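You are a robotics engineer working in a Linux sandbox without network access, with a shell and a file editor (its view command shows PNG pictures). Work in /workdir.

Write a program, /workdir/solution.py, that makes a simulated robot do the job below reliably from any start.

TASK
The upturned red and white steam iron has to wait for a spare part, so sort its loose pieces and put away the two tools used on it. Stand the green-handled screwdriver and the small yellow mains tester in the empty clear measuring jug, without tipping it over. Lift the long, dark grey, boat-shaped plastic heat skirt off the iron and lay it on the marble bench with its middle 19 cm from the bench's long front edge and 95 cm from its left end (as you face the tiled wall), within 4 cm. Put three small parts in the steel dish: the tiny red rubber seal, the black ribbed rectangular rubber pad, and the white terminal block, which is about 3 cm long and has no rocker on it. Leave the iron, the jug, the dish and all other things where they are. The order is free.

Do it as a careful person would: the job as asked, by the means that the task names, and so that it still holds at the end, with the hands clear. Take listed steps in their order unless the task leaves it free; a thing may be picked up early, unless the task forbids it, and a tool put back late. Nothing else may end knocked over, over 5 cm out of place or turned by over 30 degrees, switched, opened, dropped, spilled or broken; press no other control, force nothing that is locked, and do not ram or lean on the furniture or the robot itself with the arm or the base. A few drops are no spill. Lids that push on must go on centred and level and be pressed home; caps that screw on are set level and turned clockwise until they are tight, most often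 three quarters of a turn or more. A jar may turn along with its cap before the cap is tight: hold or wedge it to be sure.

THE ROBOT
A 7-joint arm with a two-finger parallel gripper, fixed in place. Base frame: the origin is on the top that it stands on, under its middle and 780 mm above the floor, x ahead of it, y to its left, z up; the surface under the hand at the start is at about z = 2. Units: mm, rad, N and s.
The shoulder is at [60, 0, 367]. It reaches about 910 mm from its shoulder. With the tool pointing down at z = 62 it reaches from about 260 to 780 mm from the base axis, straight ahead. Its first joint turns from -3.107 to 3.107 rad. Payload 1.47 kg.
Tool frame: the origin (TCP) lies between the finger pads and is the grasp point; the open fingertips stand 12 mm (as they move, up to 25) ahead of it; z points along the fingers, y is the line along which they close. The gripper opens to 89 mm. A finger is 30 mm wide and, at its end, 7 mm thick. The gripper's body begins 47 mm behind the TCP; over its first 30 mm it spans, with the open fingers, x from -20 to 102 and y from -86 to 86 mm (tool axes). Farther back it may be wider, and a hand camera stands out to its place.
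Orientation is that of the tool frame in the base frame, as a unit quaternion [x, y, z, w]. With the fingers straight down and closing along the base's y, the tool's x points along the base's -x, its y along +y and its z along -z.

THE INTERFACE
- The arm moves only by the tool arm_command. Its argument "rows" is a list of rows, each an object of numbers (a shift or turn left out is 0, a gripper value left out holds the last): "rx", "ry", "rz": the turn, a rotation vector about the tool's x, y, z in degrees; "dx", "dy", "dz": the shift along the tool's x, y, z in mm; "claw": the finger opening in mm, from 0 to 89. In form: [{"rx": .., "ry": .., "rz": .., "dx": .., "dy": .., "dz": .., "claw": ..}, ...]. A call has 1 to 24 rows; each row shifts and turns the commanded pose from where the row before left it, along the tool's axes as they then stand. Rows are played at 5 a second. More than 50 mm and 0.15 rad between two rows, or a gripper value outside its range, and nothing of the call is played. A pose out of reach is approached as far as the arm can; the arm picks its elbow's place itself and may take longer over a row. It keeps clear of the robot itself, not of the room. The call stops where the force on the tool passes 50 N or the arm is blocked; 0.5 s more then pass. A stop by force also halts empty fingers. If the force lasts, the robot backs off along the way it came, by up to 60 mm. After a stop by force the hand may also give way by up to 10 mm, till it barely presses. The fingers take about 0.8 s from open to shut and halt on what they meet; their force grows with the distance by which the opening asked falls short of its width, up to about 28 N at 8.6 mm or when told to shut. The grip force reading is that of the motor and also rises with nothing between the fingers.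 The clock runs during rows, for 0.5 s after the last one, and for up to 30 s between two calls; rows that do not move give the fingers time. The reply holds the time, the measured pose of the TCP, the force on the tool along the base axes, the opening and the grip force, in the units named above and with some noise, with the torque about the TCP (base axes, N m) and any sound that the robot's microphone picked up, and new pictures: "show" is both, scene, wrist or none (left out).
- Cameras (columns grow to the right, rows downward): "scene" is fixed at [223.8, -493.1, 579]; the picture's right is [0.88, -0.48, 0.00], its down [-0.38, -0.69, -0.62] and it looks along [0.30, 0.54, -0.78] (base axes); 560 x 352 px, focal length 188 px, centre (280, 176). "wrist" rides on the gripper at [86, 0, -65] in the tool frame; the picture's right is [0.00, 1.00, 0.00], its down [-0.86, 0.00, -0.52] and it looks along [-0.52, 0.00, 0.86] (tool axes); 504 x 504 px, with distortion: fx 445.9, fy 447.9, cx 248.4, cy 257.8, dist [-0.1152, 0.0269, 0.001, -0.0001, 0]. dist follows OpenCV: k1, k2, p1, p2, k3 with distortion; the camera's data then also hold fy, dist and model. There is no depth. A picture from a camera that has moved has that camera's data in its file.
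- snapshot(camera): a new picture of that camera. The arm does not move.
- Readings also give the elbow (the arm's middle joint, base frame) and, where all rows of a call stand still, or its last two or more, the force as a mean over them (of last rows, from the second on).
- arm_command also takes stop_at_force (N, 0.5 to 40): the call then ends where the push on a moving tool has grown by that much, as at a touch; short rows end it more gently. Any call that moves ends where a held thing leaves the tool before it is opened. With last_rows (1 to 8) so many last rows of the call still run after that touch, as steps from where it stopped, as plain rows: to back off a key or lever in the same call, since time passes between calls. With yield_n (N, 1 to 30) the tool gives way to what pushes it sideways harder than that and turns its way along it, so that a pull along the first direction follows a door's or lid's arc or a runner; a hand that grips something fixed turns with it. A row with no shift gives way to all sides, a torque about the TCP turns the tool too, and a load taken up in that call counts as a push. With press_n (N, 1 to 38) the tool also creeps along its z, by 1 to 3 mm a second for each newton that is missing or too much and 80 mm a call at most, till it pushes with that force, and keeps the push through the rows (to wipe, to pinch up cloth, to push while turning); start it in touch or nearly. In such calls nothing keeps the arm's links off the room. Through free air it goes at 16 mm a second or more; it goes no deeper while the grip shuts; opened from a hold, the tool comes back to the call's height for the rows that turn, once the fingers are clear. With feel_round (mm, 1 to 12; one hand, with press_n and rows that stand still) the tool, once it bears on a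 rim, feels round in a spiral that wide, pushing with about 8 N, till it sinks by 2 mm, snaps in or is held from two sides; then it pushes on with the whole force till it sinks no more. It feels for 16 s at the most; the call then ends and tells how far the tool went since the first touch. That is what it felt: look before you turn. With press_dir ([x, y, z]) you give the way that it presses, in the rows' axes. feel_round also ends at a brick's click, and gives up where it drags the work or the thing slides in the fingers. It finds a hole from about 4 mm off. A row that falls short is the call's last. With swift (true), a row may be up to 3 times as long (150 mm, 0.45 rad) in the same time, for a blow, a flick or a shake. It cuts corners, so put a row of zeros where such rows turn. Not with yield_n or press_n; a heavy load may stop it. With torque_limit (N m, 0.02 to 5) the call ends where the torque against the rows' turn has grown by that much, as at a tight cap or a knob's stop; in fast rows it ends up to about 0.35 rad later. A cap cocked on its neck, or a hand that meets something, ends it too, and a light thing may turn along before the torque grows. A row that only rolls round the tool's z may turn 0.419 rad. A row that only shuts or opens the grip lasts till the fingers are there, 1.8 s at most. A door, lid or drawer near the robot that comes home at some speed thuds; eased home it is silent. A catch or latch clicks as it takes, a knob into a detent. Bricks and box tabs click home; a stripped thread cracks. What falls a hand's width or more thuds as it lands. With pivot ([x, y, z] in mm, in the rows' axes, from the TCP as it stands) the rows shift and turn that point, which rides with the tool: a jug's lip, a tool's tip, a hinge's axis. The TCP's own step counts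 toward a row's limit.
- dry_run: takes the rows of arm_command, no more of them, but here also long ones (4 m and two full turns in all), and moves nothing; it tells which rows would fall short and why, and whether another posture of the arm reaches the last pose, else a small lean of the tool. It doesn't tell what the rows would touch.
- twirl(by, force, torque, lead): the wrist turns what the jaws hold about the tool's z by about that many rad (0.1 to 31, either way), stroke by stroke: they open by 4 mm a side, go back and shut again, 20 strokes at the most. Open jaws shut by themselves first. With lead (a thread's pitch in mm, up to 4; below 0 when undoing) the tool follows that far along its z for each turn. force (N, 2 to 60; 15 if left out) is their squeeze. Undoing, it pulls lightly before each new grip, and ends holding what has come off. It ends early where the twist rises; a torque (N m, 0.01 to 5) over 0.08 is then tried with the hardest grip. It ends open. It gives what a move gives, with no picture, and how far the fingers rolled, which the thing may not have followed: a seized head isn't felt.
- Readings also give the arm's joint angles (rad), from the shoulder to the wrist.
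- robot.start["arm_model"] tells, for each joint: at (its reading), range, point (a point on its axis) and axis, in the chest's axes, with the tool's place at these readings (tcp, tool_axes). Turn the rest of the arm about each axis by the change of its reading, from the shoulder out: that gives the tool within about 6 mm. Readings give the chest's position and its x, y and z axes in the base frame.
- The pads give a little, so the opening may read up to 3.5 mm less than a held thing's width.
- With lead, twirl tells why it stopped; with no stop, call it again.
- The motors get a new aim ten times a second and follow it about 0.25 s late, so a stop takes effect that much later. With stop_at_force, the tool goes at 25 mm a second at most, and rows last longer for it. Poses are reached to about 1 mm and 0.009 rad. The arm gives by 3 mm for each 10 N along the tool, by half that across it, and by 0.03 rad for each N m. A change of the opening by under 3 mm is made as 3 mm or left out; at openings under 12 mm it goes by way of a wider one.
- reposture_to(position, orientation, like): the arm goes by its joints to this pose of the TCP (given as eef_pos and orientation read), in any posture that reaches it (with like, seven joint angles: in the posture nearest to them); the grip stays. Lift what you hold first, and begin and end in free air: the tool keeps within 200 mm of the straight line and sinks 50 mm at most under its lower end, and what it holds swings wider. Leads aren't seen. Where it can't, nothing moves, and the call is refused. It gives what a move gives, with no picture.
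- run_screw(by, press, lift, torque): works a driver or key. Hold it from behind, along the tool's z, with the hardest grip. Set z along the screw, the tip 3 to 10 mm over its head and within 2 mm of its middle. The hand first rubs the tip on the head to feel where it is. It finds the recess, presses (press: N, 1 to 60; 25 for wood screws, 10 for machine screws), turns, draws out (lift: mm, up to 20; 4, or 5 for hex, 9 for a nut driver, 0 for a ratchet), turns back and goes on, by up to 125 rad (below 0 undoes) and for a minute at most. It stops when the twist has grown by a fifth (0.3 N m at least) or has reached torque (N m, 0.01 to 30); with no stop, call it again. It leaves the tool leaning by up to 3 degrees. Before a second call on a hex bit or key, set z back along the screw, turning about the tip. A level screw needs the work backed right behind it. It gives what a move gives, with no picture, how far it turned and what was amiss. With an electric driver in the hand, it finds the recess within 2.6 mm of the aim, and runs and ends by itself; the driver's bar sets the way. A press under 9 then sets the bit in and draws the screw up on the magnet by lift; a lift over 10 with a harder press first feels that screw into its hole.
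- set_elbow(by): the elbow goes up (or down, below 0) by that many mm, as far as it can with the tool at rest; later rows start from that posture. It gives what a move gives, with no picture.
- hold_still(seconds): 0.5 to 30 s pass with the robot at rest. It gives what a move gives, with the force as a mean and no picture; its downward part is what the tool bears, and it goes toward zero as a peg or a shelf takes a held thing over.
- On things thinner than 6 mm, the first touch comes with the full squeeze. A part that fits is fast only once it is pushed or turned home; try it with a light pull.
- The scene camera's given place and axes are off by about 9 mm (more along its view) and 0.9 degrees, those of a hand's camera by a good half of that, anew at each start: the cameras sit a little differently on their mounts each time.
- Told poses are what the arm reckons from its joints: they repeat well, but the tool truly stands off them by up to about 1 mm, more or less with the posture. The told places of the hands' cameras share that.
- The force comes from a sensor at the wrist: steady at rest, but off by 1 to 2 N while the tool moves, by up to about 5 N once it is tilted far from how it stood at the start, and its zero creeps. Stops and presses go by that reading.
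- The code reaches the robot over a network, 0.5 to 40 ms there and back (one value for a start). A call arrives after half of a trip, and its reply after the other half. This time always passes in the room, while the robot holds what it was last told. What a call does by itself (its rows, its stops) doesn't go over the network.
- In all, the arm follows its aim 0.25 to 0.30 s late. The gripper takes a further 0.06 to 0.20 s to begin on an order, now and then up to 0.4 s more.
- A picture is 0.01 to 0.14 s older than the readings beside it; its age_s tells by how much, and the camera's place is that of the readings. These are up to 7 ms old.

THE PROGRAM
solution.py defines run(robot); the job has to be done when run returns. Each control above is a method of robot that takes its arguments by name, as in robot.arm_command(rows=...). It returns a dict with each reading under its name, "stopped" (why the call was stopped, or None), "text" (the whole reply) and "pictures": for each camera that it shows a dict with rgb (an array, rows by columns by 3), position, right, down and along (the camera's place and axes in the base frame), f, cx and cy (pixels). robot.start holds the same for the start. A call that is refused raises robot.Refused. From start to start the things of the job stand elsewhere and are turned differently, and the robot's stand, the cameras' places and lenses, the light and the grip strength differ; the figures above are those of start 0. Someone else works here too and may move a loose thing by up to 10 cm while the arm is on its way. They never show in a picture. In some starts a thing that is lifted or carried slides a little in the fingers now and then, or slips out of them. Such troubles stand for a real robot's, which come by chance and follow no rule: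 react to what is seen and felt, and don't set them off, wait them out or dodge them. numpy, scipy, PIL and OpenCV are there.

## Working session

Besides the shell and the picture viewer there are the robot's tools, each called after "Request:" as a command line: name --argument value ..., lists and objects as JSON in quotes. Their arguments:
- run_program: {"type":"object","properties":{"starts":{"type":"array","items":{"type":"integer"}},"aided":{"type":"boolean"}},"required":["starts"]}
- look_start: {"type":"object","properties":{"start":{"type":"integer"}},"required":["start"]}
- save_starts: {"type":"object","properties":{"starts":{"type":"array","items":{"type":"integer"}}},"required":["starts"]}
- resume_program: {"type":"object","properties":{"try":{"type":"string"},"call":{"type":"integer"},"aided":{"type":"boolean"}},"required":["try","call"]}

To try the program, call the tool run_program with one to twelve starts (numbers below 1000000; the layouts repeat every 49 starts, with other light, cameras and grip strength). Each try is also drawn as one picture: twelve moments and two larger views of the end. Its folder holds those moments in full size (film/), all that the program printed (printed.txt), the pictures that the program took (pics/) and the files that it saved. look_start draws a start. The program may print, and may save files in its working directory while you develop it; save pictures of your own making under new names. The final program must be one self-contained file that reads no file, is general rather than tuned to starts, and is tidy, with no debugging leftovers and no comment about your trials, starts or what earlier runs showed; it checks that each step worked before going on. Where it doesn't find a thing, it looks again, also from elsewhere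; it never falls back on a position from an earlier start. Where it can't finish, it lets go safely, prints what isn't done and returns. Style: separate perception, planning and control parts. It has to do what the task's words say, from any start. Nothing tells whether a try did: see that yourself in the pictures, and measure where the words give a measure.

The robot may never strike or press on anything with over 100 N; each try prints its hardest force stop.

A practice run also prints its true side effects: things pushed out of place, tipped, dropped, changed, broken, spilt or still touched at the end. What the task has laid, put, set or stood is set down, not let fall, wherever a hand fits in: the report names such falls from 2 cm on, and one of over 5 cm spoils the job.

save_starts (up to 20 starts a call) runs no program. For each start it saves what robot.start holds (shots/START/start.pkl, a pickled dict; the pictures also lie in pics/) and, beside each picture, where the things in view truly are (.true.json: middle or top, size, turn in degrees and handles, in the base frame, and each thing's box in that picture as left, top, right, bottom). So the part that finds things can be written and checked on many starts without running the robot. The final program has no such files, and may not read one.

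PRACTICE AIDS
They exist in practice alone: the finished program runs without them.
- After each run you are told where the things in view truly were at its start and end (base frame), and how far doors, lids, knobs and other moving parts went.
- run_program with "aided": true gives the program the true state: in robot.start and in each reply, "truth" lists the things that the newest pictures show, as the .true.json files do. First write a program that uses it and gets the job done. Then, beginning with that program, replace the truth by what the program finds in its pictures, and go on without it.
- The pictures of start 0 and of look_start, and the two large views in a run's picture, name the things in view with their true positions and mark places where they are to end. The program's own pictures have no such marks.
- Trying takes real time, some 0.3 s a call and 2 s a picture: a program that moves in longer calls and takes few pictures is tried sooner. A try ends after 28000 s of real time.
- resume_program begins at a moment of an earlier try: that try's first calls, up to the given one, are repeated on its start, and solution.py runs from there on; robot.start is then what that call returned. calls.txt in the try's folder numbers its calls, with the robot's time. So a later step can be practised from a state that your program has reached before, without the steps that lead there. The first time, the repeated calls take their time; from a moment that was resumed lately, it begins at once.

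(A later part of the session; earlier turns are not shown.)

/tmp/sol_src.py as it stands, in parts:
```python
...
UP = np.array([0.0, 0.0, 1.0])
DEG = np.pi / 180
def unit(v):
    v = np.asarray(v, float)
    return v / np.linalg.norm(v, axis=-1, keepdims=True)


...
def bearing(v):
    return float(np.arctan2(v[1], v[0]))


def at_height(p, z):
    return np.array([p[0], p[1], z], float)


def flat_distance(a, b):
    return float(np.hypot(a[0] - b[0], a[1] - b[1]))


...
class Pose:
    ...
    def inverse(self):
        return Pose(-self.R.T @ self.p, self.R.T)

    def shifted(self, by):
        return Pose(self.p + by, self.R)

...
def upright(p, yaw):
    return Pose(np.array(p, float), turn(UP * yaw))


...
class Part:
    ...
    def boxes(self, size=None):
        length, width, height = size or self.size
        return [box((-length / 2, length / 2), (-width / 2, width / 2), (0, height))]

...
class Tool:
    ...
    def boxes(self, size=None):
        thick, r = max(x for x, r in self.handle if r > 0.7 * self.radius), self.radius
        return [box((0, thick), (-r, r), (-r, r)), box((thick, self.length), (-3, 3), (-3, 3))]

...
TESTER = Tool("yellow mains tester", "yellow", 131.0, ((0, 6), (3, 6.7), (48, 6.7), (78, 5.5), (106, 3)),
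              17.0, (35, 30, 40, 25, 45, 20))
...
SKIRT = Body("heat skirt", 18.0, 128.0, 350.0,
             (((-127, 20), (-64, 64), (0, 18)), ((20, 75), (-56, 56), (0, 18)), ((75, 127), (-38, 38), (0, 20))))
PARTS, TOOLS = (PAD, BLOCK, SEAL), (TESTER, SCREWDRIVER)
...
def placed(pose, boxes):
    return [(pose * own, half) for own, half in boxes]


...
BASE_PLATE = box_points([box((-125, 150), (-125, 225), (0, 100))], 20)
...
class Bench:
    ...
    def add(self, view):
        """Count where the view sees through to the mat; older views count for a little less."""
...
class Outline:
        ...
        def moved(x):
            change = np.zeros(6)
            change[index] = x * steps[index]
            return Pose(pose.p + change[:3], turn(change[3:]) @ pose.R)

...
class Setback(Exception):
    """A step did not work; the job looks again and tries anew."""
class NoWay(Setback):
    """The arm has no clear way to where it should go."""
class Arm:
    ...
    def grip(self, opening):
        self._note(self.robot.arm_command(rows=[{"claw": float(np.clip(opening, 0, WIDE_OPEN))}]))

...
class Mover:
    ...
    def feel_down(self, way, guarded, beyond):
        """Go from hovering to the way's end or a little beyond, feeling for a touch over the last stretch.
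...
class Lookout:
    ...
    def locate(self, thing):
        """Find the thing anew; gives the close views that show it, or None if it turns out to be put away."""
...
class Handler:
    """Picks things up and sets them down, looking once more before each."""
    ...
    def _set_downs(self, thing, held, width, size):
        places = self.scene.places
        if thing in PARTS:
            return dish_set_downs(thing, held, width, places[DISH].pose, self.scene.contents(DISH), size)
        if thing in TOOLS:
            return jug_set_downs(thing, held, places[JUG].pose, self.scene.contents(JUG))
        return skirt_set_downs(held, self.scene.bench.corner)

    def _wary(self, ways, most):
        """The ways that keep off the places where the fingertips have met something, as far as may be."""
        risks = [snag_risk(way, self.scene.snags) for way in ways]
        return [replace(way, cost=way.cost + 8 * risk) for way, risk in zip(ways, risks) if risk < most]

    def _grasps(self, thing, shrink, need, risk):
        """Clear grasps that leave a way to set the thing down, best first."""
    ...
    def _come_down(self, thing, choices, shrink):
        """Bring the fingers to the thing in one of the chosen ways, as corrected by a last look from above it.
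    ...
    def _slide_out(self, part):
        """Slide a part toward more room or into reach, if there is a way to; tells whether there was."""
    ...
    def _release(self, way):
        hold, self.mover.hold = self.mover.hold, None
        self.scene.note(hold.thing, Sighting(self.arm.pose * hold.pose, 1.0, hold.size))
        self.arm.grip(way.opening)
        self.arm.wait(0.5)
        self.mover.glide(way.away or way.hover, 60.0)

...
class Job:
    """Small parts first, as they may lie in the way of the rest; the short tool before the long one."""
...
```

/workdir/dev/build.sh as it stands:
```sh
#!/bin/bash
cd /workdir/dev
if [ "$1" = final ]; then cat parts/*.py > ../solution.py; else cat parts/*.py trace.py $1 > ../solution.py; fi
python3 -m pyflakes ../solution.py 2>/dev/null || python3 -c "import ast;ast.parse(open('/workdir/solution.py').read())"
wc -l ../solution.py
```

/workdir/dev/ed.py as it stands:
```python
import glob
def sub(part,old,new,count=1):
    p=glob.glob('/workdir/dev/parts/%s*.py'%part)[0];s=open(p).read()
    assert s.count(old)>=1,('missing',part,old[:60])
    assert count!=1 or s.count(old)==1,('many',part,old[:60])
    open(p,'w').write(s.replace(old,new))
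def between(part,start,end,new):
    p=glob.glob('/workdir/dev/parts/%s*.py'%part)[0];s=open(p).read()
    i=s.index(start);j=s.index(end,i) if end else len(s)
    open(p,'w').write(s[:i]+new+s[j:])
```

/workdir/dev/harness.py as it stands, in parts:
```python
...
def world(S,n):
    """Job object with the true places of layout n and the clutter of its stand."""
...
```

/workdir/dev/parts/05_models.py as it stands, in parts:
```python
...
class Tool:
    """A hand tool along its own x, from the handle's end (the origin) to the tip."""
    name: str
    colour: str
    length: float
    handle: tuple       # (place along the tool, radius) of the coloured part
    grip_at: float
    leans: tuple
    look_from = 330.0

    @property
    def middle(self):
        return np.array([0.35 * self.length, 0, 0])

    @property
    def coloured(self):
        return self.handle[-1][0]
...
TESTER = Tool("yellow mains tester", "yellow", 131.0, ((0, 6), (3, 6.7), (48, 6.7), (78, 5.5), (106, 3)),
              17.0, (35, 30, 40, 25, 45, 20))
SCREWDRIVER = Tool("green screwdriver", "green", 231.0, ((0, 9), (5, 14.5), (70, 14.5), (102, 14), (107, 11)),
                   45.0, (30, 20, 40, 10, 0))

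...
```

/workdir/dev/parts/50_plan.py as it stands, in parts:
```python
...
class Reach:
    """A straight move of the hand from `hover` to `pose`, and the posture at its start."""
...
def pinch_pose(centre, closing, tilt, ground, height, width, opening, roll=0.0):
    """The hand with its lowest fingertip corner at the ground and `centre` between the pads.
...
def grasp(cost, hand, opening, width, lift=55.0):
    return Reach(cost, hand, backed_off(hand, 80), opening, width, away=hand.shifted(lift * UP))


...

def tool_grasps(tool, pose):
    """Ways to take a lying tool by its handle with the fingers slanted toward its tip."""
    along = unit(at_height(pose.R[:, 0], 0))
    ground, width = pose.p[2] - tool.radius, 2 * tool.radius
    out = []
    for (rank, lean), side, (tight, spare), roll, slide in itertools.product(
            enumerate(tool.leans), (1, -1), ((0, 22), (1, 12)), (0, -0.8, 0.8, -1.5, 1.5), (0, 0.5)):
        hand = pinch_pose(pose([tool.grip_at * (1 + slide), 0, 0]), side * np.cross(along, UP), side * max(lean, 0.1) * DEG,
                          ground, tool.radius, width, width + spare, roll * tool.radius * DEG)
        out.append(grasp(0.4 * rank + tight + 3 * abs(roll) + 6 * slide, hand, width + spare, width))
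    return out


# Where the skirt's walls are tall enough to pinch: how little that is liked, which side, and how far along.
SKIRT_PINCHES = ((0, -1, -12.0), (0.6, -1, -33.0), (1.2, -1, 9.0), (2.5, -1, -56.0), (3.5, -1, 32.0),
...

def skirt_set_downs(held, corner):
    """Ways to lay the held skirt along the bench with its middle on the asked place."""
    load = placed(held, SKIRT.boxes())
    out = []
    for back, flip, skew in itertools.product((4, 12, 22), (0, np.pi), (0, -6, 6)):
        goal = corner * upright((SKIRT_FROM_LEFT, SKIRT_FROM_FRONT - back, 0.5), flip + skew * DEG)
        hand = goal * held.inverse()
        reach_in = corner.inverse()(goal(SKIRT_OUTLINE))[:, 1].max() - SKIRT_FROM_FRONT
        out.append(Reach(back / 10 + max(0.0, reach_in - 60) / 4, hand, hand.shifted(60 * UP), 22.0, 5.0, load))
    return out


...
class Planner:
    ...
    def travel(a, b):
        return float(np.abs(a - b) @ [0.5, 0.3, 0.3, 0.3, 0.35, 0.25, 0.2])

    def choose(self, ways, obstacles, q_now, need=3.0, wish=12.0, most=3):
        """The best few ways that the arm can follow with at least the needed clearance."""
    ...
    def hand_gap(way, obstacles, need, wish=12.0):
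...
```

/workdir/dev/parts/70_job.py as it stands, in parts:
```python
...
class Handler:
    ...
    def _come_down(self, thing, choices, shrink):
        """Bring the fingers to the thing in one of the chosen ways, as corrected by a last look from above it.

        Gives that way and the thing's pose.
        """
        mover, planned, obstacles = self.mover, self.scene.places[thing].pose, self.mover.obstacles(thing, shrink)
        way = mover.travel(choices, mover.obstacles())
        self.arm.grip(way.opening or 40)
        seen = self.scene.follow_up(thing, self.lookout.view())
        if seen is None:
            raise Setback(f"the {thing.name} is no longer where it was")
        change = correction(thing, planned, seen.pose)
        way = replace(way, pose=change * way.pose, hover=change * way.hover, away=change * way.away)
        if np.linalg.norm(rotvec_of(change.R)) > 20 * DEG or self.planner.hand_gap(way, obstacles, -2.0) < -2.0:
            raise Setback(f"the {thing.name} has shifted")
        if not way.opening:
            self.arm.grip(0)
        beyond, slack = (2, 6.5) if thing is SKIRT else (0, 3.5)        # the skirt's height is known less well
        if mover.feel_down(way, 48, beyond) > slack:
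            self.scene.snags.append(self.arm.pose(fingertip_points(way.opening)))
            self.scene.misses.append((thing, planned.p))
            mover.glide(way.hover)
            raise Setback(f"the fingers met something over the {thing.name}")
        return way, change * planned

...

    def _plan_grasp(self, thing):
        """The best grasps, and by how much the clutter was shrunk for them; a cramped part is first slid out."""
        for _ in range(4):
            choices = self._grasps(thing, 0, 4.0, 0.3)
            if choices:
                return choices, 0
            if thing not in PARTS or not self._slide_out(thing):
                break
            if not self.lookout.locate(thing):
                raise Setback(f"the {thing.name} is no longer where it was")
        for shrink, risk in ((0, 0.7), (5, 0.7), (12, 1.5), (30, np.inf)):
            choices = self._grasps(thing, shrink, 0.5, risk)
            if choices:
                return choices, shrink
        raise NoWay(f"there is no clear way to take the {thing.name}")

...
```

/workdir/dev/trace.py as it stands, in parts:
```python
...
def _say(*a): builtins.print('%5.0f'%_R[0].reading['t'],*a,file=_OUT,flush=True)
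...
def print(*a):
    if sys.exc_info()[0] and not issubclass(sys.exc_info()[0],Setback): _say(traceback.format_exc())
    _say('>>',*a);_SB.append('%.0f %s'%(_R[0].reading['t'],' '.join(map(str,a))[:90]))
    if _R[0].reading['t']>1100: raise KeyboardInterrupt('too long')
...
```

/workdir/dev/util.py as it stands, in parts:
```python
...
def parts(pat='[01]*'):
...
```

```bash
cd /workdir/dev; export OMP_NUM_THREADS=1; python - <<'EOF'
from ed import *
between('50','def tool_grasps','# Where the skirt','''def tool_grasps(tool, pose, for_jug=True):
    """Ways to take a lying tool by its handle; for the jug the fingers have to be slanted toward its tip."""
    along = unit(at_height(pose.R[:, 0], 0))
    ground, width = pose.p[2] - tool.radius, 2 * tool.radius
    leans = tool.leans if for_jug else (0, 15, -15, 30, -30, 45, -45)
    places = ((0, tool.grip_at), (3, 1.5 * tool.grip_at)) if for_jug else ((0, 42), (0.5, 62), (1, 22))
    out = []
    for (rank, lean), (cost, place), side, (tight, spare), roll in itertools.product(
            enumerate(leans), places, (1, -1), ((0, 22), (1, 12)), (0, -0.8, 0.8, -1.5, 1.5)):
        hand = pinch_pose(pose([place, 0, 0]), side * np.cross(along, UP), side * (lean or 0.1) * DEG,
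                          ground, tool.radius, width, width + spare, roll * tool.radius * DEG)
        out.append(grasp(0.4 * rank + cost + tight + 3 * abs(roll), hand, width + spare, width))
    return out


''')
sub('50','''def skirt_set_downs(''','''def tool_lay_downs(tool, held, bench, obstacles, shoulder):
    """Ways to lay a held tool on a bare stretch of the bench, with room for the hand behind its handle."""
    load, width = placed(held, tool.boxes()), 2 * tool.radius
    around = spatial.cKDTree(np.vstack([obstacles.points[obstacles.points[:, 2] < 220], BASE_PLATE])[:, :2])
    needed = np.linspace((-110, 0, 0), (tool.length, 0, 0), 14)
    out = []
    for x, y, swing in itertools.product(range(100, 800, 50), range(70, 450, 40), (0, -40, 40, -80, 80)):
        spot = bench.edge([x, y, 0])
        goal = upright(at_height(spot, bench.ground(spot) + tool.radius), bearing(spot - shoulder) + swing * DEG)
        room = around.query(goal(needed)[:, :2])[0].min()
        if room > 30 and bench.edge.inverse()(goal(needed[-1]))[1] > 70:
            hand = goal * held.inverse()
            cost = max(0.0, 80 - room) / 10 + abs(flat_distance(spot, shoulder) - 480) / 100 + abs(swing) / 80
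            out.append(Reach(cost, hand, hand.shifted(70 * UP), width + 14, width, load))
    return out


def skirt_set_downs(''')
between('70','    def _plan_grasp','''        self.arm.grip(0)
        width = self.arm.opening''','''    def _lay_aside(self, tool):
        """Lay a tool where there is more room, if there is a way to take it at all; tells whether there was."""
        mover, ways = self.mover, tool_grasps(tool, self.scene.places[tool].pose, for_jug=False)
        for shrink, need in ((0, 1.0), (5, 0.5)):
            choices = self.planner.choose(self._wary(ways, 1.0), mover.obstacles(tool, shrink), self.arm.q, need)
            if choices:
                self._take(tool, choices, shrink)
                obstacles = mover.obstacles()
                ways = tool_lay_downs(tool, mover.hold.pose, self.scene.bench, obstacles, self.lookout.shoulder)
                way = mover.travel(self.planner.choose(ways, obstacles, self.arm.q), obstacles)
                if mover.feel_down(way, 45, 3) > 8:
                    raise Setback(f"the {tool.name} met something on its way down")
                self._release(way)
                return True
        return False

    def _plan_grasp(self, thing):
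        """The best grasps, and by how much the clutter was shrunk for them; a cramped thing is first moved."""
        for _ in range(4):
            choices = self._grasps(thing, 0, 1.0, 0.7) if thing in TOOLS else self._grasps(thing, 0, 4.0, 0.3)
            if choices:
                return choices, 0
            if thing is SKIRT or not (self._lay_aside(thing) if thing in TOOLS else self._slide_out(thing)):
                break
            if not self.lookout.locate(thing):
                raise Setback(f"the {thing.name} is no longer where it was")
        for shrink, risk in ((0, 0.7), (5, 0.7), (12, 1.5), (30, np.inf)):
            choices = self._grasps(thing, shrink, 0.5, risk)
            if choices:
                return choices, shrink
        raise NoWay(f"there is no clear way to take the {thing.name}")

    def pick_up(self, thing):
        self._take(thing, *self._plan_grasp(thing))

    def _take(self, thing, choices, shrink):
        way, pose = self._come_down(thing, choices, shrink)
''')
EOF
cat > t48.py <<'EOF'
import sys;from harness import *
S=parts('[0-7]*');rng=np.random.default_rng(1)
M={'D':([(0,100),(-50,87),(-87,-50),(50,-87),(87,-50)],[(-87,-50)]),'A':([(25,43),(87,50),(50,87),(0,100),(-50,87),(-87,-50),(50,-87),(87,-50)],[(0,0)]),
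'B':([(87,50),(50,87),(0,100),(-100,0),(0,-100)],[(0,0)]),'C':([(0,100),(-50,87),(50,-87),(87,-50)],[(0,0)])}
for n in map(int,sys.argv[1:]):
  j,k=world(S,n);sc=j.scene;H=j.handler
  for p in S.PARTS: sc.places.pop(p,None)
  for tool,moves in zip(S.TOOLS,M[k]):
    base=sc.places[tool];res=[]
    for m in moves:
        sc.places[tool]=pl=S.replace(base,pose=base.pose.shifted(np.array([*m,0])))
        ways=S.tool_grasps(tool,pl.pose,False);r='FAIL'
        for shrink,need in ((0,1.0),(5,0.5)):
            ch=H.planner.choose(ways,j.mover.obstacles(tool,shrink),j.mover.arm.q,need)
            if ch:
                held=ch[0].pose.inverse()*pl.pose;ob=j.mover.obstacles(tool)
                d=H.planner.choose(S.tool_lay_downs(tool,held,sc.bench,ob,j.lookout.shoulder),ob,ch[0].q)
                g=d[0].pose*held;sc.places[tool]=S.replace(base,pose=g)
                g2=H._grasps(tool,0,1.0,0.7)
                r='c%.1f s%d -> %s %.0f° c%.1f then %s'%(ch[0].cost,shrink,g.p,S.bearing(g.R[:,0])/S.DEG,d[0].cost,g2 and round(g2[0].cost,1));break
        res.append('(%.0f,%.0f) %s'%(*m,r))
    sc.places[tool]=base
    print(k,tool.colour,' | '.join(res),flush=True)
    if tool is S.TESTER: sc.places.pop(tool)
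EOF
(timeout 560 python t48.py 16 0 > /tmp/a.txt 2>&1 & timeout 560 python t48.py 1 2 > /tmp/b.txt 2>&1; wait); cat /tmp/a.txt /tmp/b.txt
```

```text
D yellow (0,100) c0.6 s0 -> [550.  27.   7.] -37° c0.9 then 4.6 | (-50,87) c0.6 s0 -> [550.  27.   7.] -37° c1.0 then 4.6 | (-87,-50) c2.6 s0 -> [550.  27.   7.] -37° c1.0 then 4.6 | (50,-87) c1.6 s0 -> [550.  27.   7.] -37° c0.9 then 4.6 | (87,-50) c11.4 s5 -> [550.  27.   7.] 3° c0.8 then 4.6
D green (-87,-50) FAIL
A yellow (25,43) c1.2 s0 -> [ 500. -223.    7.] 13° c1.4 then 7.7 | (87,50) c7.1 s0 -> [ 500. -183.    7.] -23° c1.3 then 8.3 | (50,87) c3.6 s0 -> [ 500. -223.    7.] 13° c1.4 then 7.7 | (0,100) c1.1 s0 -> [ 500. -223.    7.] 13° c1.4 then 7.7 | (-50,87) c1.1 s0 -> [ 500. -223.    7.] 13° c1.3 then 7.7 | (-87,-50) c1.6 s0 -> [ 500. -223.    7.] 13° c1.2 then 7.7 | (50,-87) c4.4 s0 -> [ 500. -223.    7.] 13° c1.4 then 7.7 | (87,-50) FAIL
A green (0,0) c1.5 s0 -> [ 500. -183.   14.] -23° c0.7 then 4.4
B yellow (87,50) c0.7 s0 -> [ 316. -391.    7.] -17° c1.2 then 4.7 | (50,87) c0.7 s0 -> [ 316. -391.    7.] -17° c1.2 then 4.7 | (0,100) c1.7 s0 -> [ 316. -391.    7.] -17° c1.2 then 4.7 | (-100,0) c1.4 s0 -> [ 316. -391.    7.] -17° c1.3 then 4.7 | (0,-100) c3.3 s0 -> [ 344. -363.    7.] -52° c0.7 then 5.1
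B green (0,0) c1.5 s0 -> [ 316. -391.   14.] -17° c1.7 then 3.4
C yellow (0,100) c1.1 s0 -> [ 500. -223.    7.] 13° c1.3 then 4.7 | (-50,87) c1.0 s0 -> [ 500. -223.    7.] 13° c1.2 then 4.7 | (50,-87) c2.1 s0 -> [ 500. -223.    7.] 13° c1.3 then 4.7 | (87,-50) c12.6 s5 -> [ 450. -223.    7.] -30° c0.7 then 5.8
C green (0,0) c2.0 s0 -> [ 450. -263.   14.] 6° c1.1 then 4.0
```

```bash
cd /workdir/dev; cat > e14.py <<'EOF'
Job.THINGS=TOOLS
_tg=tool_grasps;_K=[0]
def tool_grasps(tool,pose,for_jug=True):
    ws=_tg(tool,pose,for_jug);k=_K[0]
    keep=[w for i,w in enumerate(ws) if (i%5 in (3,4) if k%2 else i%5 in (1,2))]
    return keep if (for_jug or k>1) else ws
_pg=Handler._plan_grasp;_did=set()
def _pg2(self,thing):
    _K[0]=int(abs(self.arm.robot.start['pictures']['wrist']['f'])*100)%4
    if thing not in _did:
        _did.add(thing);_say('mode',_K[0],'laid aside',self._lay_aside(thing));self.lookout.locate(thing)
    return _pg(self,thing)
Handler._plan_grasp=_pg2
EOF
./build.sh e14.py
```

```text
2375 ../solution.py
```

Request:
run_program --starts '[506,507,502,500]' --aided true

```text
start 506: the program ran to its end; ended at 1135 s after 629 calls; force stops 0; side effects: none; picture: runs/037_start506/film.png
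truly, at the start (base frame, mm): green screwdriver middle [193.0, 320.0, 17.0], turned 90.0 degrees; measuring jug middle [643.0, 175.0, 75.0], turned 0.0 degrees; yellow mains tester middle [475.0, 179.0, 9.0], turned 0.0 degrees; iron heat skirt middle [334.0, 582.0, 161.0], turned 147.0 degrees; bench front strip top [450.0, 7.0, 0.0], turned 0.0 degrees; steel parts dish middle [298.0, 199.0, 23.0], turned -83.0 degrees; black ribbed rubber pad middle [454.0, 49.0, 6.0], turned -113.0 degrees; terminal block middle [439.0, 293.0, 8.0], turned 67.0 degrees
truly, at the end (base frame, mm): green screwdriver middle [629.0, 188.0, 105.0], turned -2.0 degrees; measuring jug middle [643.0, 175.0, 75.0], turned 0.0 degrees; yellow mains tester middle [606.0, -13.0, 7.0], turned 124.0 degrees; iron heat skirt middle [334.0, 582.0, 161.0], turned 147.0 degrees; bench front strip top [450.0, 7.0, 0.0], turned 0.0 degrees; steel parts dish middle [298.0, 199.0, 23.0], turned -83.0 degrees; black ribbed rubber pad middle [454.0, 49.0, 6.0], turned -113.0 degrees; terminal block middle [439.0, 293.0, 8.0], turned 67.0 degrees
truly, parts that move: skirt's neutral contact slides from 0 (shut) to 2 (open) mm: -0 at the start, -0 to -0 on the way, -0 at the end; skirt's live contact slides from 0 (shut) to 2 (open) mm: -0 at the start, -0 to -0 on the way, -0 at the end; bit case lid turns from 0 (shut) to 165 (open) degrees: -0 at the start, -0 to -0 on the way, -0 at the end; large fibre router back antenna turns from 18 (shut) to 95 (open) degrees: 17.7 at the start, 17.7 to 17.7 on the way, 17.7 at the end; steel terminal screw turns from 0 (shut) to 1080 (open) degrees: 0 at the start, 0 to 0 on the way, 0 at the end; brass terminal screw turns from 0 (shut) to 1080 (open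) degrees: 360 at the start, 360 to 360 on the way, 360 at the end; pliers handle turns from 0 (shut) to 32 (open) degrees: 0 at the start, 0 to 0 on the way, 0 at the end; large fibre router front antenna turns from 4 (shut) to 95 (open) degrees: 4.4 at the start, 4.4 to 4.4 on the way, 4.4 at the end
99 the fingers did not close on the yellow mains tester, but to 3 mm | 232 there is no clear way to take the yellow mains tester | 385 there is no clear way to take the yellow mains tester | 537 there is no clear way to take the yellow mains tester | 814 there is no clear way to take the yellow mains tester | 976 there is no clear way to take the yellow mains tester | 1135 there is no clear way to take the yellow mains tester | ck) else repr(trouble))
    ~~~~~^^^^^^^^^^^^^^^^^^^^^^^^^^^^^^^^^^^^^^^^^^^^^^^^^^^^^^^^^^^^
  File "solution.py", line 2298, in print
    if _R[0].reading['t']>1100: raise KeyboardInterrupt('too long')
                                ^^^^^^^^^^^^^^^^^^^^^^^^^^^^^^^^^^^
KeyboardInterrupt: too long
 cpu 372

start 507: the program ran to its end; ended at 1151 s after 635 calls; force stops 0; side effects: none; picture: runs/037_start507/film.png
truly, at the start (base frame, mm): green screwdriver middle [363.0, 90.0, 17.0], turned 45.0 degrees; measuring jug middle [579.0, -331.0, 75.0], turned -45.0 degrees; yellow mains tester middle [463.0, -209.0, 9.0], turned -45.0 degrees; iron heat skirt middle [648.0, 175.0, 161.0], turned 102.0 degrees; bench front strip top [323.0, -313.0, 0.0], turned -45.0 degrees; red steam seal middle [516.0, -61.0, 6.0], turned -168.0 degrees; steel parts dish middle [382.0, -56.0, 23.0], turned -45.0 degrees; black ribbed rubber pad middle [533.0, -449.0, 6.0], turned 6.0 degrees; terminal block middle [602.0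, -87.0, 8.0], turned 6.0 degrees; skirt's neutral contact middle [647.0, 83.0, 153.0], slid to -0.0 (shut 0.0, open 2.0); skirt's live contact middle [686.0, 92.0, 153.0], slid to -0.0 (shut 0.0, open 2.0); iron heel cover middle [555.0, 70.0, 34.0], turned -67.0 degrees; small screw middle [494.0, 135.0, 29.0], turned 165.0 degrees; iron soleplate middle [599.0, -15.0, 35.0], turned -168.0 degrees; bit case lid middle [480.0, 197.0, 39.0], turned to -0.0 degrees (shut 0.0, open 165.0); black cord clamp middle [542.0, 165.0, 29.0], turned -4.0 degrees
truly, at the end (base frame, mm): green screwdriver middle [580.0, -314.0, 105.0], turned -57.0 degrees; measuring jug middle [579.0, -331.0, 75.0], turned -45.0 degrees; yellow mains tester middle [347.0, -371.0, 7.0], turned 73.0 degrees; iron heat skirt middle [648.0, 175.0, 161.0], turned 102.0 degrees; bench front strip top [323.0, -313.0, 0.0], turned -45.0 degrees; steel parts dish middle [382.0, -56.0, 23.0], turned -45.0 degrees; black ribbed rubber pad middle [533.0, -449.0, 6.0], turned 6.0 degrees
truly, parts that move: skirt's neutral contact slides from 0 (shut) to 2 (open) mm: -0 at the start, -0 to -0 on the way, -0 at the end; skirt's live contact slides from 0 (shut) to 2 (open) mm: -0 at the start, -0 to -0 on the way, -0 at the end; bit case lid turns from 0 (shut) to 165 (open) degrees: -0 at the start, -0 to -0 on the way, -0 at the end; large fibre router back antenna turns from 18 (shut) to 95 (open) degrees: 17.7 at the start, 17.7 to 17.7 on the way, 17.7 at the end; round modem antenna turns from 85 (shut) to 95 (open) degrees: 85.1 at the start, 85.1 to 85.1 on the way, 85.1 at the end; steel terminal screw turns from 0 (shut) to 1080 (open) degrees: 0 at the start, 0 to 0 on the way, 0 at the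 end; large fibre router power button slides from 0 (shut) to 2 (open) mm: -0 at the start, -0 to -0 on the way, -0 at the end; large fibre router front antenna turns from 4 (shut) to 95 (open) degrees: 4.4 at the start, 4.4 to 4.4 on the way, 4.4 at the end
217 there is no clear way to take the yellow mains tester | 262 the fingers did not close on the yellow mains tester, but to 0 mm | 393 there is no clear way to take the yellow mains tester | 545 there is no clear way to take the yellow mains tester | 822 there is no clear way to take the yellow mains tester | 989 there is no clear way to take the yellow mains tester | 1151 there is no clear way to take the yellow mains tester | ck) else repr(trouble))
    ~~~~~^^^^^^^^^^^^^^^^^^^^^^^^^^^^^^^^^^^^^^^^^^^^^^^^^^^^^^^^^^^^
  File "solution.py", line 2298, in print
    if _R[0].reading['t']>1100: raise KeyboardInterrupt('too long')
                                ^^^^^^^^^^^^^^^^^^^^^^^^^^^^^^^^^^^
KeyboardInterrupt: too long
 cpu 396

start 502: the program ran to its end; ended at 1139 s after 705 calls; force stops 0; side effects: none; picture: runs/037_start502/film.png
truly, at the start (base frame, mm): green screwdriver middle [443.0, 70.0, 17.0], turned 90.0 degrees; measuring jug middle [893.0, -75.0, 75.0], turned 0.0 degrees; yellow mains tester middle [725.0, -71.0, 9.0], turned 0.0 degrees; iron heat skirt middle [584.0, 332.0, 161.0], turned 147.0 degrees; bench front strip top [700.0, -243.0, 0.0], turned 0.0 degrees; red steam seal middle [705.0, 83.0, 6.0], turned -111.0 degrees; steel parts dish middle [560.0, -20.0, 23.0], turned 0.0 degrees; black ribbed rubber pad middle [568.0, -180.0, 6.0], turned 129.0 degrees; terminal block middle [595.0, 85.0, 8.0], turned -169.0 degrees; large fibre router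 back antenna middle [420.0, 424.0, 90.0], turned to 17.7 degrees (shut 18.0, open 95.0); round modem antenna middle [485.0, 554.0, 143.0], turned to 85.1 degrees (shut 85.0, open 95.0); skirt's neutral contact middle [649.0, 266.0, 153.0], slid to -0.0 (shut 0.0, open 2.0); skirt's live contact middle [670.0, 300.0, 153.0], slid to -0.0 (shut 0.0, open 2.0); skirt screw middle [409.0, 352.0, 30.0], turned -105.0 degrees; iron plug middle [485.0, 386.0, 46.0], turned -124.0 degrees; steam iron housing middle [616.0, 351.0, 87.0], turned 156.0 degrees
truly, at the end (base frame, mm): green screwdriver middle [892.0, -80.0, 105.0], turned -123.0 degrees; measuring jug middle [893.0, -75.0, 75.0], turned 0.0 degrees; yellow mains tester middle [455.0, -255.0, 7.0], turned 57.0 degrees; iron heat skirt middle [584.0, 332.0, 161.0], turned 147.0 degrees; bench front strip top [700.0, -243.0, 0.0], turned 0.0 degrees; steel parts dish middle [560.0, -20.0, 23.0], turned 0.0 degrees; black ribbed rubber pad middle [568.0, -180.0, 6.0], turned 129.0 degrees
truly, parts that move: large fibre router back antenna turns from 18 (shut) to 95 (open) degrees: 17.7 at the start, 17.7 to 17.7 on the way, 17.7 at the end; round modem antenna turns from 85 (shut) to 95 (open) degrees: 85.1 at the start, 85.1 to 85.1 on the way, 85.1 at the end; skirt's neutral contact slides from 0 (shut) to 2 (open) mm: -0 at the start, -0 to -0 on the way, -0 at the end; skirt's live contact slides from 0 (shut) to 2 (open) mm: -0 at the start, -0 to -0 on the way, -0 at the end; bit case lid turns from 0 (shut) to 165 (open) degrees: -0 at the start, -0 to -0 on the way, -0 at the end; pliers handle turns from 0 (shut) to 32 (open) degrees: 0 at the start, 0 to 0 on the way, 0 at the end; large fibre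 router front antenna turns from 4 (shut) to 95 (open) degrees: 4.4 at the start, 4.4 to 4.4 on the way, 4.4 at the end; fan motor shaft turns from 0 (shut) to 360 (open) degrees: -0 at the start, -0 to -0 on the way, -0 at the end
188 there is no clear way to take the yellow mains tester | 328 there is no clear way to take the yellow mains tester | 463 there is no clear way to take the yellow mains tester | 598 there is no clear way to take the yellow mains tester | 836 there is no clear way to take the yellow mains tester | 988 there is no clear way to take the yellow mains tester | 1139 there is no clear way to take the yellow mains tester | ck) else repr(trouble))
    ~~~~~^^^^^^^^^^^^^^^^^^^^^^^^^^^^^^^^^^^^^^^^^^^^^^^^^^^^^^^^^^^^
  File "solution.py", line 2298, in print
    if _R[0].reading['t']>1100: raise KeyboardInterrupt('too long')
                                ^^^^^^^^^^^^^^^^^^^^^^^^^^^^^^^^^^^
KeyboardInterrupt: too long
 cpu 287

start 500: the program ran to its end; ended at 1226 s after 734 calls; force stops 0; side effects: none; picture: runs/037_start500/film.png
truly, at the start (base frame, mm): green screwdriver middle [393.0, 70.0, 17.0], turned 90.0 degrees; measuring jug middle [843.0, -75.0, 75.0], turned 0.0 degrees; yellow mains tester middle [675.0, -71.0, 9.0], turned 0.0 degrees; iron heat skirt middle [534.0, 332.0, 161.0], turned 147.0 degrees; bench front strip top [650.0, -243.0, 0.0], turned 0.0 degrees; red steam seal middle [660.0, 43.0, 6.0], turned -56.0 degrees; steel parts dish middle [510.0, -20.0, 23.0], turned 0.0 degrees; black ribbed rubber pad middle [659.0, -296.0, 6.0], turned 132.0 degrees; terminal block middle [703.0, 57.0, 8.0], turned 160.0 degrees
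truly, at the end (base frame, mm): green screwdriver middle [841.0, -69.0, 105.0], turned -57.0 degrees; measuring jug middle [843.0, -75.0, 75.0], turned 0.0 degrees; yellow mains tester middle [514.0, -205.0, 7.0], turned 101.0 degrees; iron heat skirt middle [534.0, 332.0, 161.0], turned 147.0 degrees; bench front strip top [650.0, -243.0, 0.0], turned 0.0 degrees; steel parts dish middle [510.0, -20.0, 23.0], turned 0.0 degrees; black ribbed rubber pad middle [659.0, -296.0, 6.0], turned 132.0 degrees
truly, parts that move: skirt's neutral contact slides from 0 (shut) to 2 (open) mm: -0 at the start, -0 to -0 on the way, -0 at the end; skirt's live contact slides from 0 (shut) to 2 (open) mm: -0 at the start, -0 to -0 on the way, -0 at the end; round modem antenna turns from 85 (shut) to 95 (open) degrees: 85.1 at the start, 85.1 to 85.1 on the way, 85.1 at the end; large fibre router back antenna turns from 18 (shut) to 95 (open) degrees: 17.7 at the start, 17.7 to 17.7 on the way, 17.7 at the end; bit case lid turns from 0 (shut) to 165 (open) degrees: -0 at the start, -0 to -0 on the way, -0 at the end; pliers handle turns from 0 (shut) to 32 (open) degrees: 0 at the start, 0 to 0 on the way, 0 at the end; steel terminal screw turns from 0 (shut) to 1080 (open) degrees: 0 at the start, 0 to 0 on the way, 0 at the end; large fibre router front antenna turns from 4 (shut) to 95 (open) degrees: 4.4 at the start, 4.4 to 4.4 on the way, 4.4 at the end
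188 the fingers did not close on the yellow mains tester, but to 0 mm | 314 there is no clear way to take the yellow mains tester | 454 there is no clear way to take the yellow mains tester | 591 there is no clear way to take the yellow mains tester | 824 there is no clear way to take the yellow mains tester | 962 there is no clear way to take the yellow mains tester | ...9 | 1226 there is no clear way to take the yellow mains tester | ck) else repr(trouble))
    ~~~~~^^^^^^^^^^^^^^^^^^^^^^^^^^^^^^^^^^^^^^^^^^^^^^^^^^^^^^^^^^^^
  File "solution.py", line 2298, in print
    if _R[0].reading['t']>1100: raise KeyboardInterrupt('too long')
                                ^^^^^^^^^^^^^^^^^^^^^^^^^^^^^^^^^^^
KeyboardInterrupt: too long
 cpu 338
```

```bash
cd /workdir/dev; export OMP_NUM_THREADS=1; for s in 506 507; do awk '$1<=130 && $1>55' ../runs/037_start$s/trace.txt | grep -v leads | cut -c1-150; echo; done; grep -h "mode" ../runs/037_*/trace.txt; grep -h -B3 "did not close" ../runs/037_start50[07]/trace.txt | cut -c1-150; cat > t49.py <<'EOF'
import sys;from harness import *
S=parts('[0-7]*')
j,k=world(S,16);sc=j.scene;H=j.handler;tool=S.TESTER;pl=sc.places[tool];ob=j.mover.obstacles(tool)
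for i,w in enumerate(S.tool_grasps(tool,pl.pose)[:5]):
    held=w.pose.inverse()*pl.pose
    d=H._set_downs(tool,held,w.width,None)
    g=sorted([(H.planner.hand_gap(x,ob,0),x.cost) for x in d],reverse=True)[:3]
    print(i,held.p.round(1).tolist(),held.R[:,0].round(2).tolist(),len(d),[(round(a,1),round(b,1)) for a,b in g])
EOF
python t49.py
```

```text
   71   down p(586 -27 26) z(-5 7 -100) x(-83 -56 0) c1.3 q(-4 33 -0 112 7 38 136) short -0.2 
   75 mode 2 laid aside True
   79 sight yellow #13 x1: (603 -14 7) 34° m0.39 ERR (-1 -1) 
   79   grasps 0 (0, 1.0, 0.7) [6s]
   90   follow #14: (603 -14 7) 34° m0.35 ERR (-1 -1) 
   95   down p(584 -29 26) z(-5 8 -100) x(-82 -57 -0) c2.8 q(-4 33 -1 111 7 40 135) short 0.7 
   99 >> the fingers did not close on the yellow mains tester, but to 3 mm
  103 sight yellow #15 x1: (544 -55 7) 35° m0.36 ERR (-2 -0) 
  103   grasps 0 (0, 1.0, 0.7) [6s]
  113   follow #16: (544 -55 7) 35° m0.33 ERR (-2 -0) 
  118   down p(523 -67 26) z(6 -8 -100) x(-82 -57 -0) c2.8 q(-9 21 2 133 -12 23 149) short 0.0 
  127   down p(583 -25 26) z(5 -8 -100) x(-83 -56 -0) c0.8 q(-3 30 1 119 -11 28 153) short -0.1 

   56   follow #14: (462 -209 9) -135° m0.39 ERR (-1 0) 
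   61   down p(478 -191 28) z(6 -7 -100) x(71 71 -0) c3.0 q(-25 19 1 137 -7 20 -62) short 0.9 
   78   down p(323 -366 27) z(3 9 -100) x(-95 30 -0) c1.7 q(-54 23 -1 130 9 31 134) short 0.1 
   82 mode 2 laid aside True
   86 sight yellow #15 x1: (347 -371 7) -17° m0.41 ERR (0 1) 
   86   grasps 0 (0, 1.0, 0.7) [6s]
   97   follow #16: (347 -371 7) -17° m0.37 ERR (0 1) 
  102   down p(324 -366 26) z(3 9 -100) x(-95 30 -0) c2.8 q(-55 22 -1 129 9 33 134) short 0.9 
  110   down p(322 -366 27) z(3 9 -100) x(-95 30 -0) c1.2 q(-54 23 -1 130 10 31 134) short 0.1 
  119 sight yellow #17 x1: (347 -370 7) -17° m0.43 ERR (-0 1) 
  119   grasps 0 (0, 1.0, 0.7) [6s]
  130   follow #18: (347 -370 7) -17° m0.37 ERR (0 1) 

   77 mode 2 laid aside True
  636 mode 2 laid aside True
   64 mode 2 laid aside True
  636 mode 2 laid aside True
   75 mode 2 laid aside True
  595 mode 2 laid aside True
   82 mode 2 laid aside True
  601 mode 2 laid aside True
  171   grasps 0 (0, 1.0, 0.7) [4s]
  180   follow #20: (611 -156 7) 20° m0.32 ERR (1 0) 
  184   down p(588 -162 26) z(3 -9 -100) x(-94 -33 -0) c2.8 q(-17 32 1 113 -10 32 153) short 1.3 
  188 >> the fingers did not close on the yellow mains tester, but to 0 mm
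--
  242   grasps 0 (0, 1.0, 0.7) [6s]
  253   follow #25: (347 -370 7) -17° m0.38 ERR (1 1) 
  258   down p(324 -365 26) z(3 9 -100) x(-95 30 -0) c2.8 q(-55 22 -1 129 9 33 134) short 0.6 
  262 >> the fingers did not close on the yellow mains tester, but to 0 mm
0 [-22.8, 0.0, 11.0] [0.82, 0.0, 0.57] 1080 [(1.0, np.float64(0.0)), (1.0, np.float64(0.0)), (1.0, np.float64(0.6))]
1 [-23.6, 0.0, 12.0] [0.82, 0.0, 0.57] 1080 [(0.3, np.float64(0.6)), (0.1, np.float64(0.6)), (0.1, np.float64(0.6))]
2 [-23.6, -0.0, 12.0] [0.82, 0.0, 0.57] 1080 [(0.3, np.float64(0.6)), (0.1, np.float64(0.6)), (0.1, np.float64(0.6))]
3 [-24.7, 0.0, 13.6] [0.82, 0.0, 0.57] 1080 [(0.9, np.float64(0.0)), (0.7, np.float64(0.6)), (0.2, np.float64(0.6))]
4 [-24.7, -0.0, 13.6] [0.82, 0.0, 0.57] 1080 [(0.9, np.float64(0.0)), (0.7, np.float64(0.6)), (0.2, np.float64(0.6))]
```

```bash
cd /workdir/dev; export OMP_NUM_THREADS=1; python - <<'EOF'
from ed import *
sub('05','''    leans: tuple
''','''    leans: tuple        # how far the fingers may slant toward its tip, and to its sides; best first
    rolls: tuple
''')
sub('05','17.0, (35, 30, 40, 25, 45, 20))','17.0, (35, 30, 40, 25, 45, 20), (0, 5))')
sub('05','45.0, (30, 20, 40, 10, 0))','45.0, (30, 20, 40, 10, 0), (0, 12, 22))')
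between('50','''    for (rank, lean), (cost, place), side''','''    return out''','''    rolls = [(2.4 * rank, roll) for rank, most in enumerate(tool.rolls) for roll in {most, -most}]
    for (rank, lean), (off, place), (skew, roll), side, (tight, spare) in itertools.product(
            enumerate(leans), places, rolls, (1, -1), ((0, 22), (1, 12))):
        hand = pinch_pose(pose([place, 0, 0]), side * np.cross(along, UP), side * (lean or 0.1) * DEG,
                          ground, tool.radius, width, width + spare, roll * DEG)
        out.append(grasp(0.4 * rank + off + skew + tight, hand, width + spare, width))
''')
sub('50','''((0, 42), (0.5, 62), (1, 22))
    out = []
    rolls = [(2.4 * rank, roll) for rank, most in enumerate(tool.rolls) for roll in {most, -most}]
''','''((0, 42), (0.5, 62), (1, 22))
    rolls = [(2.4 * rank, roll) for rank, most in enumerate(tool.rolls) for roll in {most, -most}]
    out = []
''')
sub('70','''        for _ in range(4):
            choices = self._grasps(thing, 0, 1.0, 0.7) if thing in TOOLS else self._grasps(thing, 0, 4.0, 0.3)
''','''        for _ in range(2 if thing in TOOLS else 4):
            choices = self._grasps(thing, 0, 4.0, 0.3) or (thing in TOOLS and self._grasps(thing, 0, 0.5, 0.7))
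''')
EOF
cat > e14.py <<'EOF'
Job.THINGS=TOOLS
_tg=tool_grasps
def tool_grasps(tool,pose,for_jug=True):
    if tool is TESTER: return _tg(tool,pose,for_jug)
    return [w for w in _tg(tool,pose,for_jug) if abs(w.pose.R[2,1])>0.3]
_pg=Handler._plan_grasp;_did=set()
def _pg2(self,thing):
    if thing not in _did:
        _did.add(thing);_say('laid aside',self._lay_aside(thing));self.lookout.locate(thing)
    return _pg(self,thing)
Handler._plan_grasp=_pg2
EOF
./build.sh e14.py
```

```text
2375 ../solution.py
```

Request:
run_program --starts '[506,507,502]' --aided true

```text
start 506: the program ran to its end; ended at 250 s after 167 calls; force stops 0; side effects: none; picture: runs/038_start506/film.png
truly, at the start (base frame, mm): green screwdriver middle [193.0, 320.0, 17.0], turned 90.0 degrees; measuring jug middle [643.0, 175.0, 75.0], turned 0.0 degrees; yellow mains tester middle [475.0, 179.0, 9.0], turned 0.0 degrees; iron heat skirt middle [334.0, 582.0, 161.0], turned 147.0 degrees; bench front strip top [450.0, 7.0, 0.0], turned 0.0 degrees; steel parts dish middle [298.0, 199.0, 23.0], turned -83.0 degrees; black ribbed rubber pad middle [454.0, 49.0, 6.0], turned -113.0 degrees; terminal block middle [439.0, 293.0, 8.0], turned 67.0 degrees
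truly, at the end (base frame, mm): green screwdriver middle [627.0, 188.0, 105.0], turned 5.0 degrees; measuring jug middle [643.0, 175.0, 75.0], turned 0.0 degrees; yellow mains tester middle [656.0, 160.0, 69.0], turned -120.0 degrees; iron heat skirt middle [334.0, 582.0, 161.0], turned 147.0 degrees; bench front strip top [450.0, 7.0, 0.0], turned 0.0 degrees; red steam seal middle [479.0, 291.0, 6.0], turned -52.0 degrees; steel parts dish middle [298.0, 199.0, 23.0], turned -83.0 degrees; black ribbed rubber pad middle [454.0, 49.0, 6.0], turned -113.0 degrees; terminal block middle [439.0, 293.0, 8.0], turned 67.0 degrees; black rag middle [725.0, 376.0, 19.0], its own corners [[560.0, 362.0, 5.0], [875.0, 286.0, 5.0], [874.0, 406.0, 5.0], [582.0, 479.0, 29.0]], 56% lying open; iron soleplate middle [435.0, 413.0, 35.0], turned -123.0 degrees
truly, parts that move: skirt's neutral contact slides from 0 (shut) to 2 (open) mm: -0 at the start, -0 to -0 on the way, -0 at the end; skirt's live contact slides from 0 (shut) to 2 (open) mm: -0 at the start, -0 to -0 on the way, -0 at the end; bit case lid turns from 0 (shut) to 165 (open) degrees: -0 at the start, -0 to -0 on the way, -0 at the end; large fibre router back antenna turns from 18 (shut) to 95 (open) degrees: 17.7 at the start, 17.7 to 17.7 on the way, 17.7 at the end; steel terminal screw turns from 0 (shut) to 1080 (open) degrees: 0 at the start, 0 to 0 on the way, 0 at the end; brass terminal screw turns from 0 (shut) to 1080 (open) degrees: 360 at the start, 360 to 360 on the way, 360 at the end; pliers handle turns from 0 (shut) to 32 (open) degrees: 0 at the start, 0 to 0 on the way, 0 at the end; large fibre router front antenna turns from 4 (shut) to 95 (open) degrees: 4.4 at the start, 4.4 to 4.4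 on the way, 4.4 at the end
250 All is put away. cpu 36

start 507: the program ran to its end; ended at 251 s after 176 calls; force stops 0; side effects: none; picture: runs/038_start507/film.png
truly, at the start (base frame, mm): green screwdriver middle [363.0, 90.0, 17.0], turned 45.0 degrees; measuring jug middle [579.0, -331.0, 75.0], turned -45.0 degrees; yellow mains tester middle [463.0, -209.0, 9.0], turned -45.0 degrees; iron heat skirt middle [648.0, 175.0, 161.0], turned 102.0 degrees; bench front strip top [323.0, -313.0, 0.0], turned -45.0 degrees; red steam seal middle [516.0, -61.0, 6.0], turned -168.0 degrees; steel parts dish middle [382.0, -56.0, 23.0], turned -45.0 degrees; black ribbed rubber pad middle [533.0, -449.0, 6.0], turned 6.0 degrees; terminal block middle [602.0, -87.0, 8.0], turned 6.0 degrees; skirt's neutral contact middle [647.0, 83.0, 153.0], slid to -0.0 (shut 0.0, open 2.0); skirt's live contact middle [686.0, 92.0, 153.0], slid to -0.0 (shut 0.0, open 2.0); iron heel cover middle [555.0, 70.0, 34.0], turned -67.0 degrees; small screw middle [494.0, 135.0, 29.0], turned 165.0 degrees; iron soleplate middle [599.0, -15.0, 35.0], turned -168.0 degrees; bit case lid middle [480.0, 197.0, 39.0], turned to -0.0 degrees (shut 0.0, open 165.0); black cord clamp middle [542.0, 165.0, 29.0], turned -4.0 degrees
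truly, at the end (base frame, mm): green screwdriver middle [581.0, -315.0, 105.0], turned -58.0 degrees; measuring jug middle [579.0, -331.0, 75.0], turned -45.0 degrees; yellow mains tester middle [569.0, -351.0, 69.0], turned -179.0 degrees; iron heat skirt middle [648.0, 175.0, 161.0], turned 102.0 degrees; bench front strip top [323.0, -313.0, 0.0], turned -45.0 degrees; red steam seal middle [516.0, -61.0, 6.0], turned -168.0 degrees; steel parts dish middle [382.0, -56.0, 23.0], turned -45.0 degrees; black ribbed rubber pad middle [533.0, -449.0, 6.0], turned 6.0 degrees; terminal block middle [602.0, -87.0, 8.0], turned 6.0 degrees; black rag middle [778.0, -246.0, 19.0], its own corners [[652.0, -140.0, 5.0], [821.0, -416.0, 5.0], [905.0, -331.0, 5.0], [750.0, -72.0, 29.0]], 56% lying open; iron soleplate middle [599.0, -15.0, 35.0], turned -168.0 degrees; small screw middle [780.0, -106.0, 29.0], turned -95.0 degrees
truly, parts that move: skirt's neutral contact slides from 0 (shut) to 2 (open) mm: -0 at the start, -0 to -0 on the way, -0 at the end; skirt's live contact slides from 0 (shut) to 2 (open) mm: -0 at the start, -0 to -0 on the way, -0 at the end; bit case lid turns from 0 (shut) to 165 (open) degrees: -0 at the start, -0 to -0 on the way, -0 at the end; large fibre router back antenna turns from 18 (shut) to 95 (open) degrees: 17.7 at the start, 17.7 to 17.7 on the way, 17.7 at the end; round modem antenna turns from 85 (shut) to 95 (open) degrees: 85.1 at the start, 85.1 to 85.1 on the way, 85.1 at the end; steel terminal screw turns from 0 (shut) to 1080 (open) degrees: 0 at the start, 0 to 0 on the way, 0 at the end; large fibre router power button slides from 0 (shut) to 2 (open) mm: -0 at the start, -0 to -0 on the way, -0 at the end; large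 fibre router front antenna turns from 4 (shut) to 95 (open) degrees: 4.4 at the start, 4.4 to 4.4 on the way, 4.4 at the end
251 All is put away. cpu 39

start 502: the program ran to its end; ended at 205 s after 148 calls; force stops 0; side effects: none; picture: runs/038_start502/film.png
truly, at the start (base frame, mm): green screwdriver middle [443.0, 70.0, 17.0], turned 90.0 degrees; measuring jug middle [893.0, -75.0, 75.0], turned 0.0 degrees; yellow mains tester middle [725.0, -71.0, 9.0], turned 0.0 degrees; iron heat skirt middle [584.0, 332.0, 161.0], turned 147.0 degrees; bench front strip top [700.0, -243.0, 0.0], turned 0.0 degrees; red steam seal middle [705.0, 83.0, 6.0], turned -111.0 degrees; steel parts dish middle [560.0, -20.0, 23.0], turned 0.0 degrees; black ribbed rubber pad middle [568.0, -180.0, 6.0], turned 129.0 degrees; terminal block middle [595.0, 85.0, 8.0], turned -169.0 degrees; large fibre router back antenna middle [420.0, 424.0, 90.0], turned to 17.7 degrees (shut 18.0, open 95.0); round modem antenna middle [485.0, 554.0, 143.0], turned to 85.1 degrees (shut 85.0, open 95.0); skirt's neutral contact middle [649.0, 266.0, 153.0], slid to -0.0 (shut 0.0, open 2.0); skirt's live contact middle [670.0, 300.0, 153.0], slid to -0.0 (shut 0.0, open 2.0); skirt screw middle [409.0, 352.0, 30.0], turned -105.0 degrees; iron plug middle [485.0, 386.0, 46.0], turned -124.0 degrees; steam iron housing middle [616.0, 351.0, 87.0], turned 156.0 degrees
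truly, at the end (base frame, mm): green screwdriver middle [884.0, -63.0, 105.0], turned -34.0 degrees; measuring jug middle [892.0, -75.0, 75.0], turned -1.0 degrees; yellow mains tester middle [879.0, -69.0, 51.0], turned -80.0 degrees; iron heat skirt middle [584.0, 332.0, 161.0], turned 147.0 degrees; bench front strip top [700.0, -243.0, 0.0], turned 0.0 degrees; red steam seal middle [705.0, 83.0, 6.0], turned -111.0 degrees; steel parts dish middle [560.0, -20.0, 23.0], turned 0.0 degrees; black ribbed rubber pad middle [568.0, -180.0, 6.0], turned 129.0 degrees; black rag middle [975.0, 126.0, 19.0], its own corners [[810.0, 112.0, 5.0], [1125.0, 36.0, 5.0], [1124.0, 156.0, 5.0], [832.0, 229.0, 29.0]], 56% lying open; iron soleplate middle [685.0, 163.0, 35.0], turned -123.0 degrees
truly, parts that move: large fibre router back antenna turns from 18 (shut) to 95 (open) degrees: 17.7 at the start, 17.7 to 17.7 on the way, 17.7 at the end; round modem antenna turns from 85 (shut) to 95 (open) degrees: 85.1 at the start, 85.1 to 85.1 on the way, 85.1 at the end; skirt's neutral contact slides from 0 (shut) to 2 (open) mm: -0 at the start, -0 to -0 on the way, -0 at the end; skirt's live contact slides from 0 (shut) to 2 (open) mm: -0 at the start, -0 to -0 on the way, -0 at the end; bit case lid turns from 0 (shut) to 165 (open) degrees: -0 at the start, -0 to -0 on the way, -0 at the end; steel terminal screw turns from 0 (shut) to 1080 (open) degrees: 0 at the start, 0 to 0 on the way, 0 at the end; pliers handle turns from 0 (shut) to 32 (open) degrees: 0 at the start, 0 to 0 on the way, 0 at the end; fan motor shaft turns from 0 (shut) to 360 (open) degrees: -0 at the start, -0 to -0 on the way, -0 at the end
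205 All is put away. cpu 26
```

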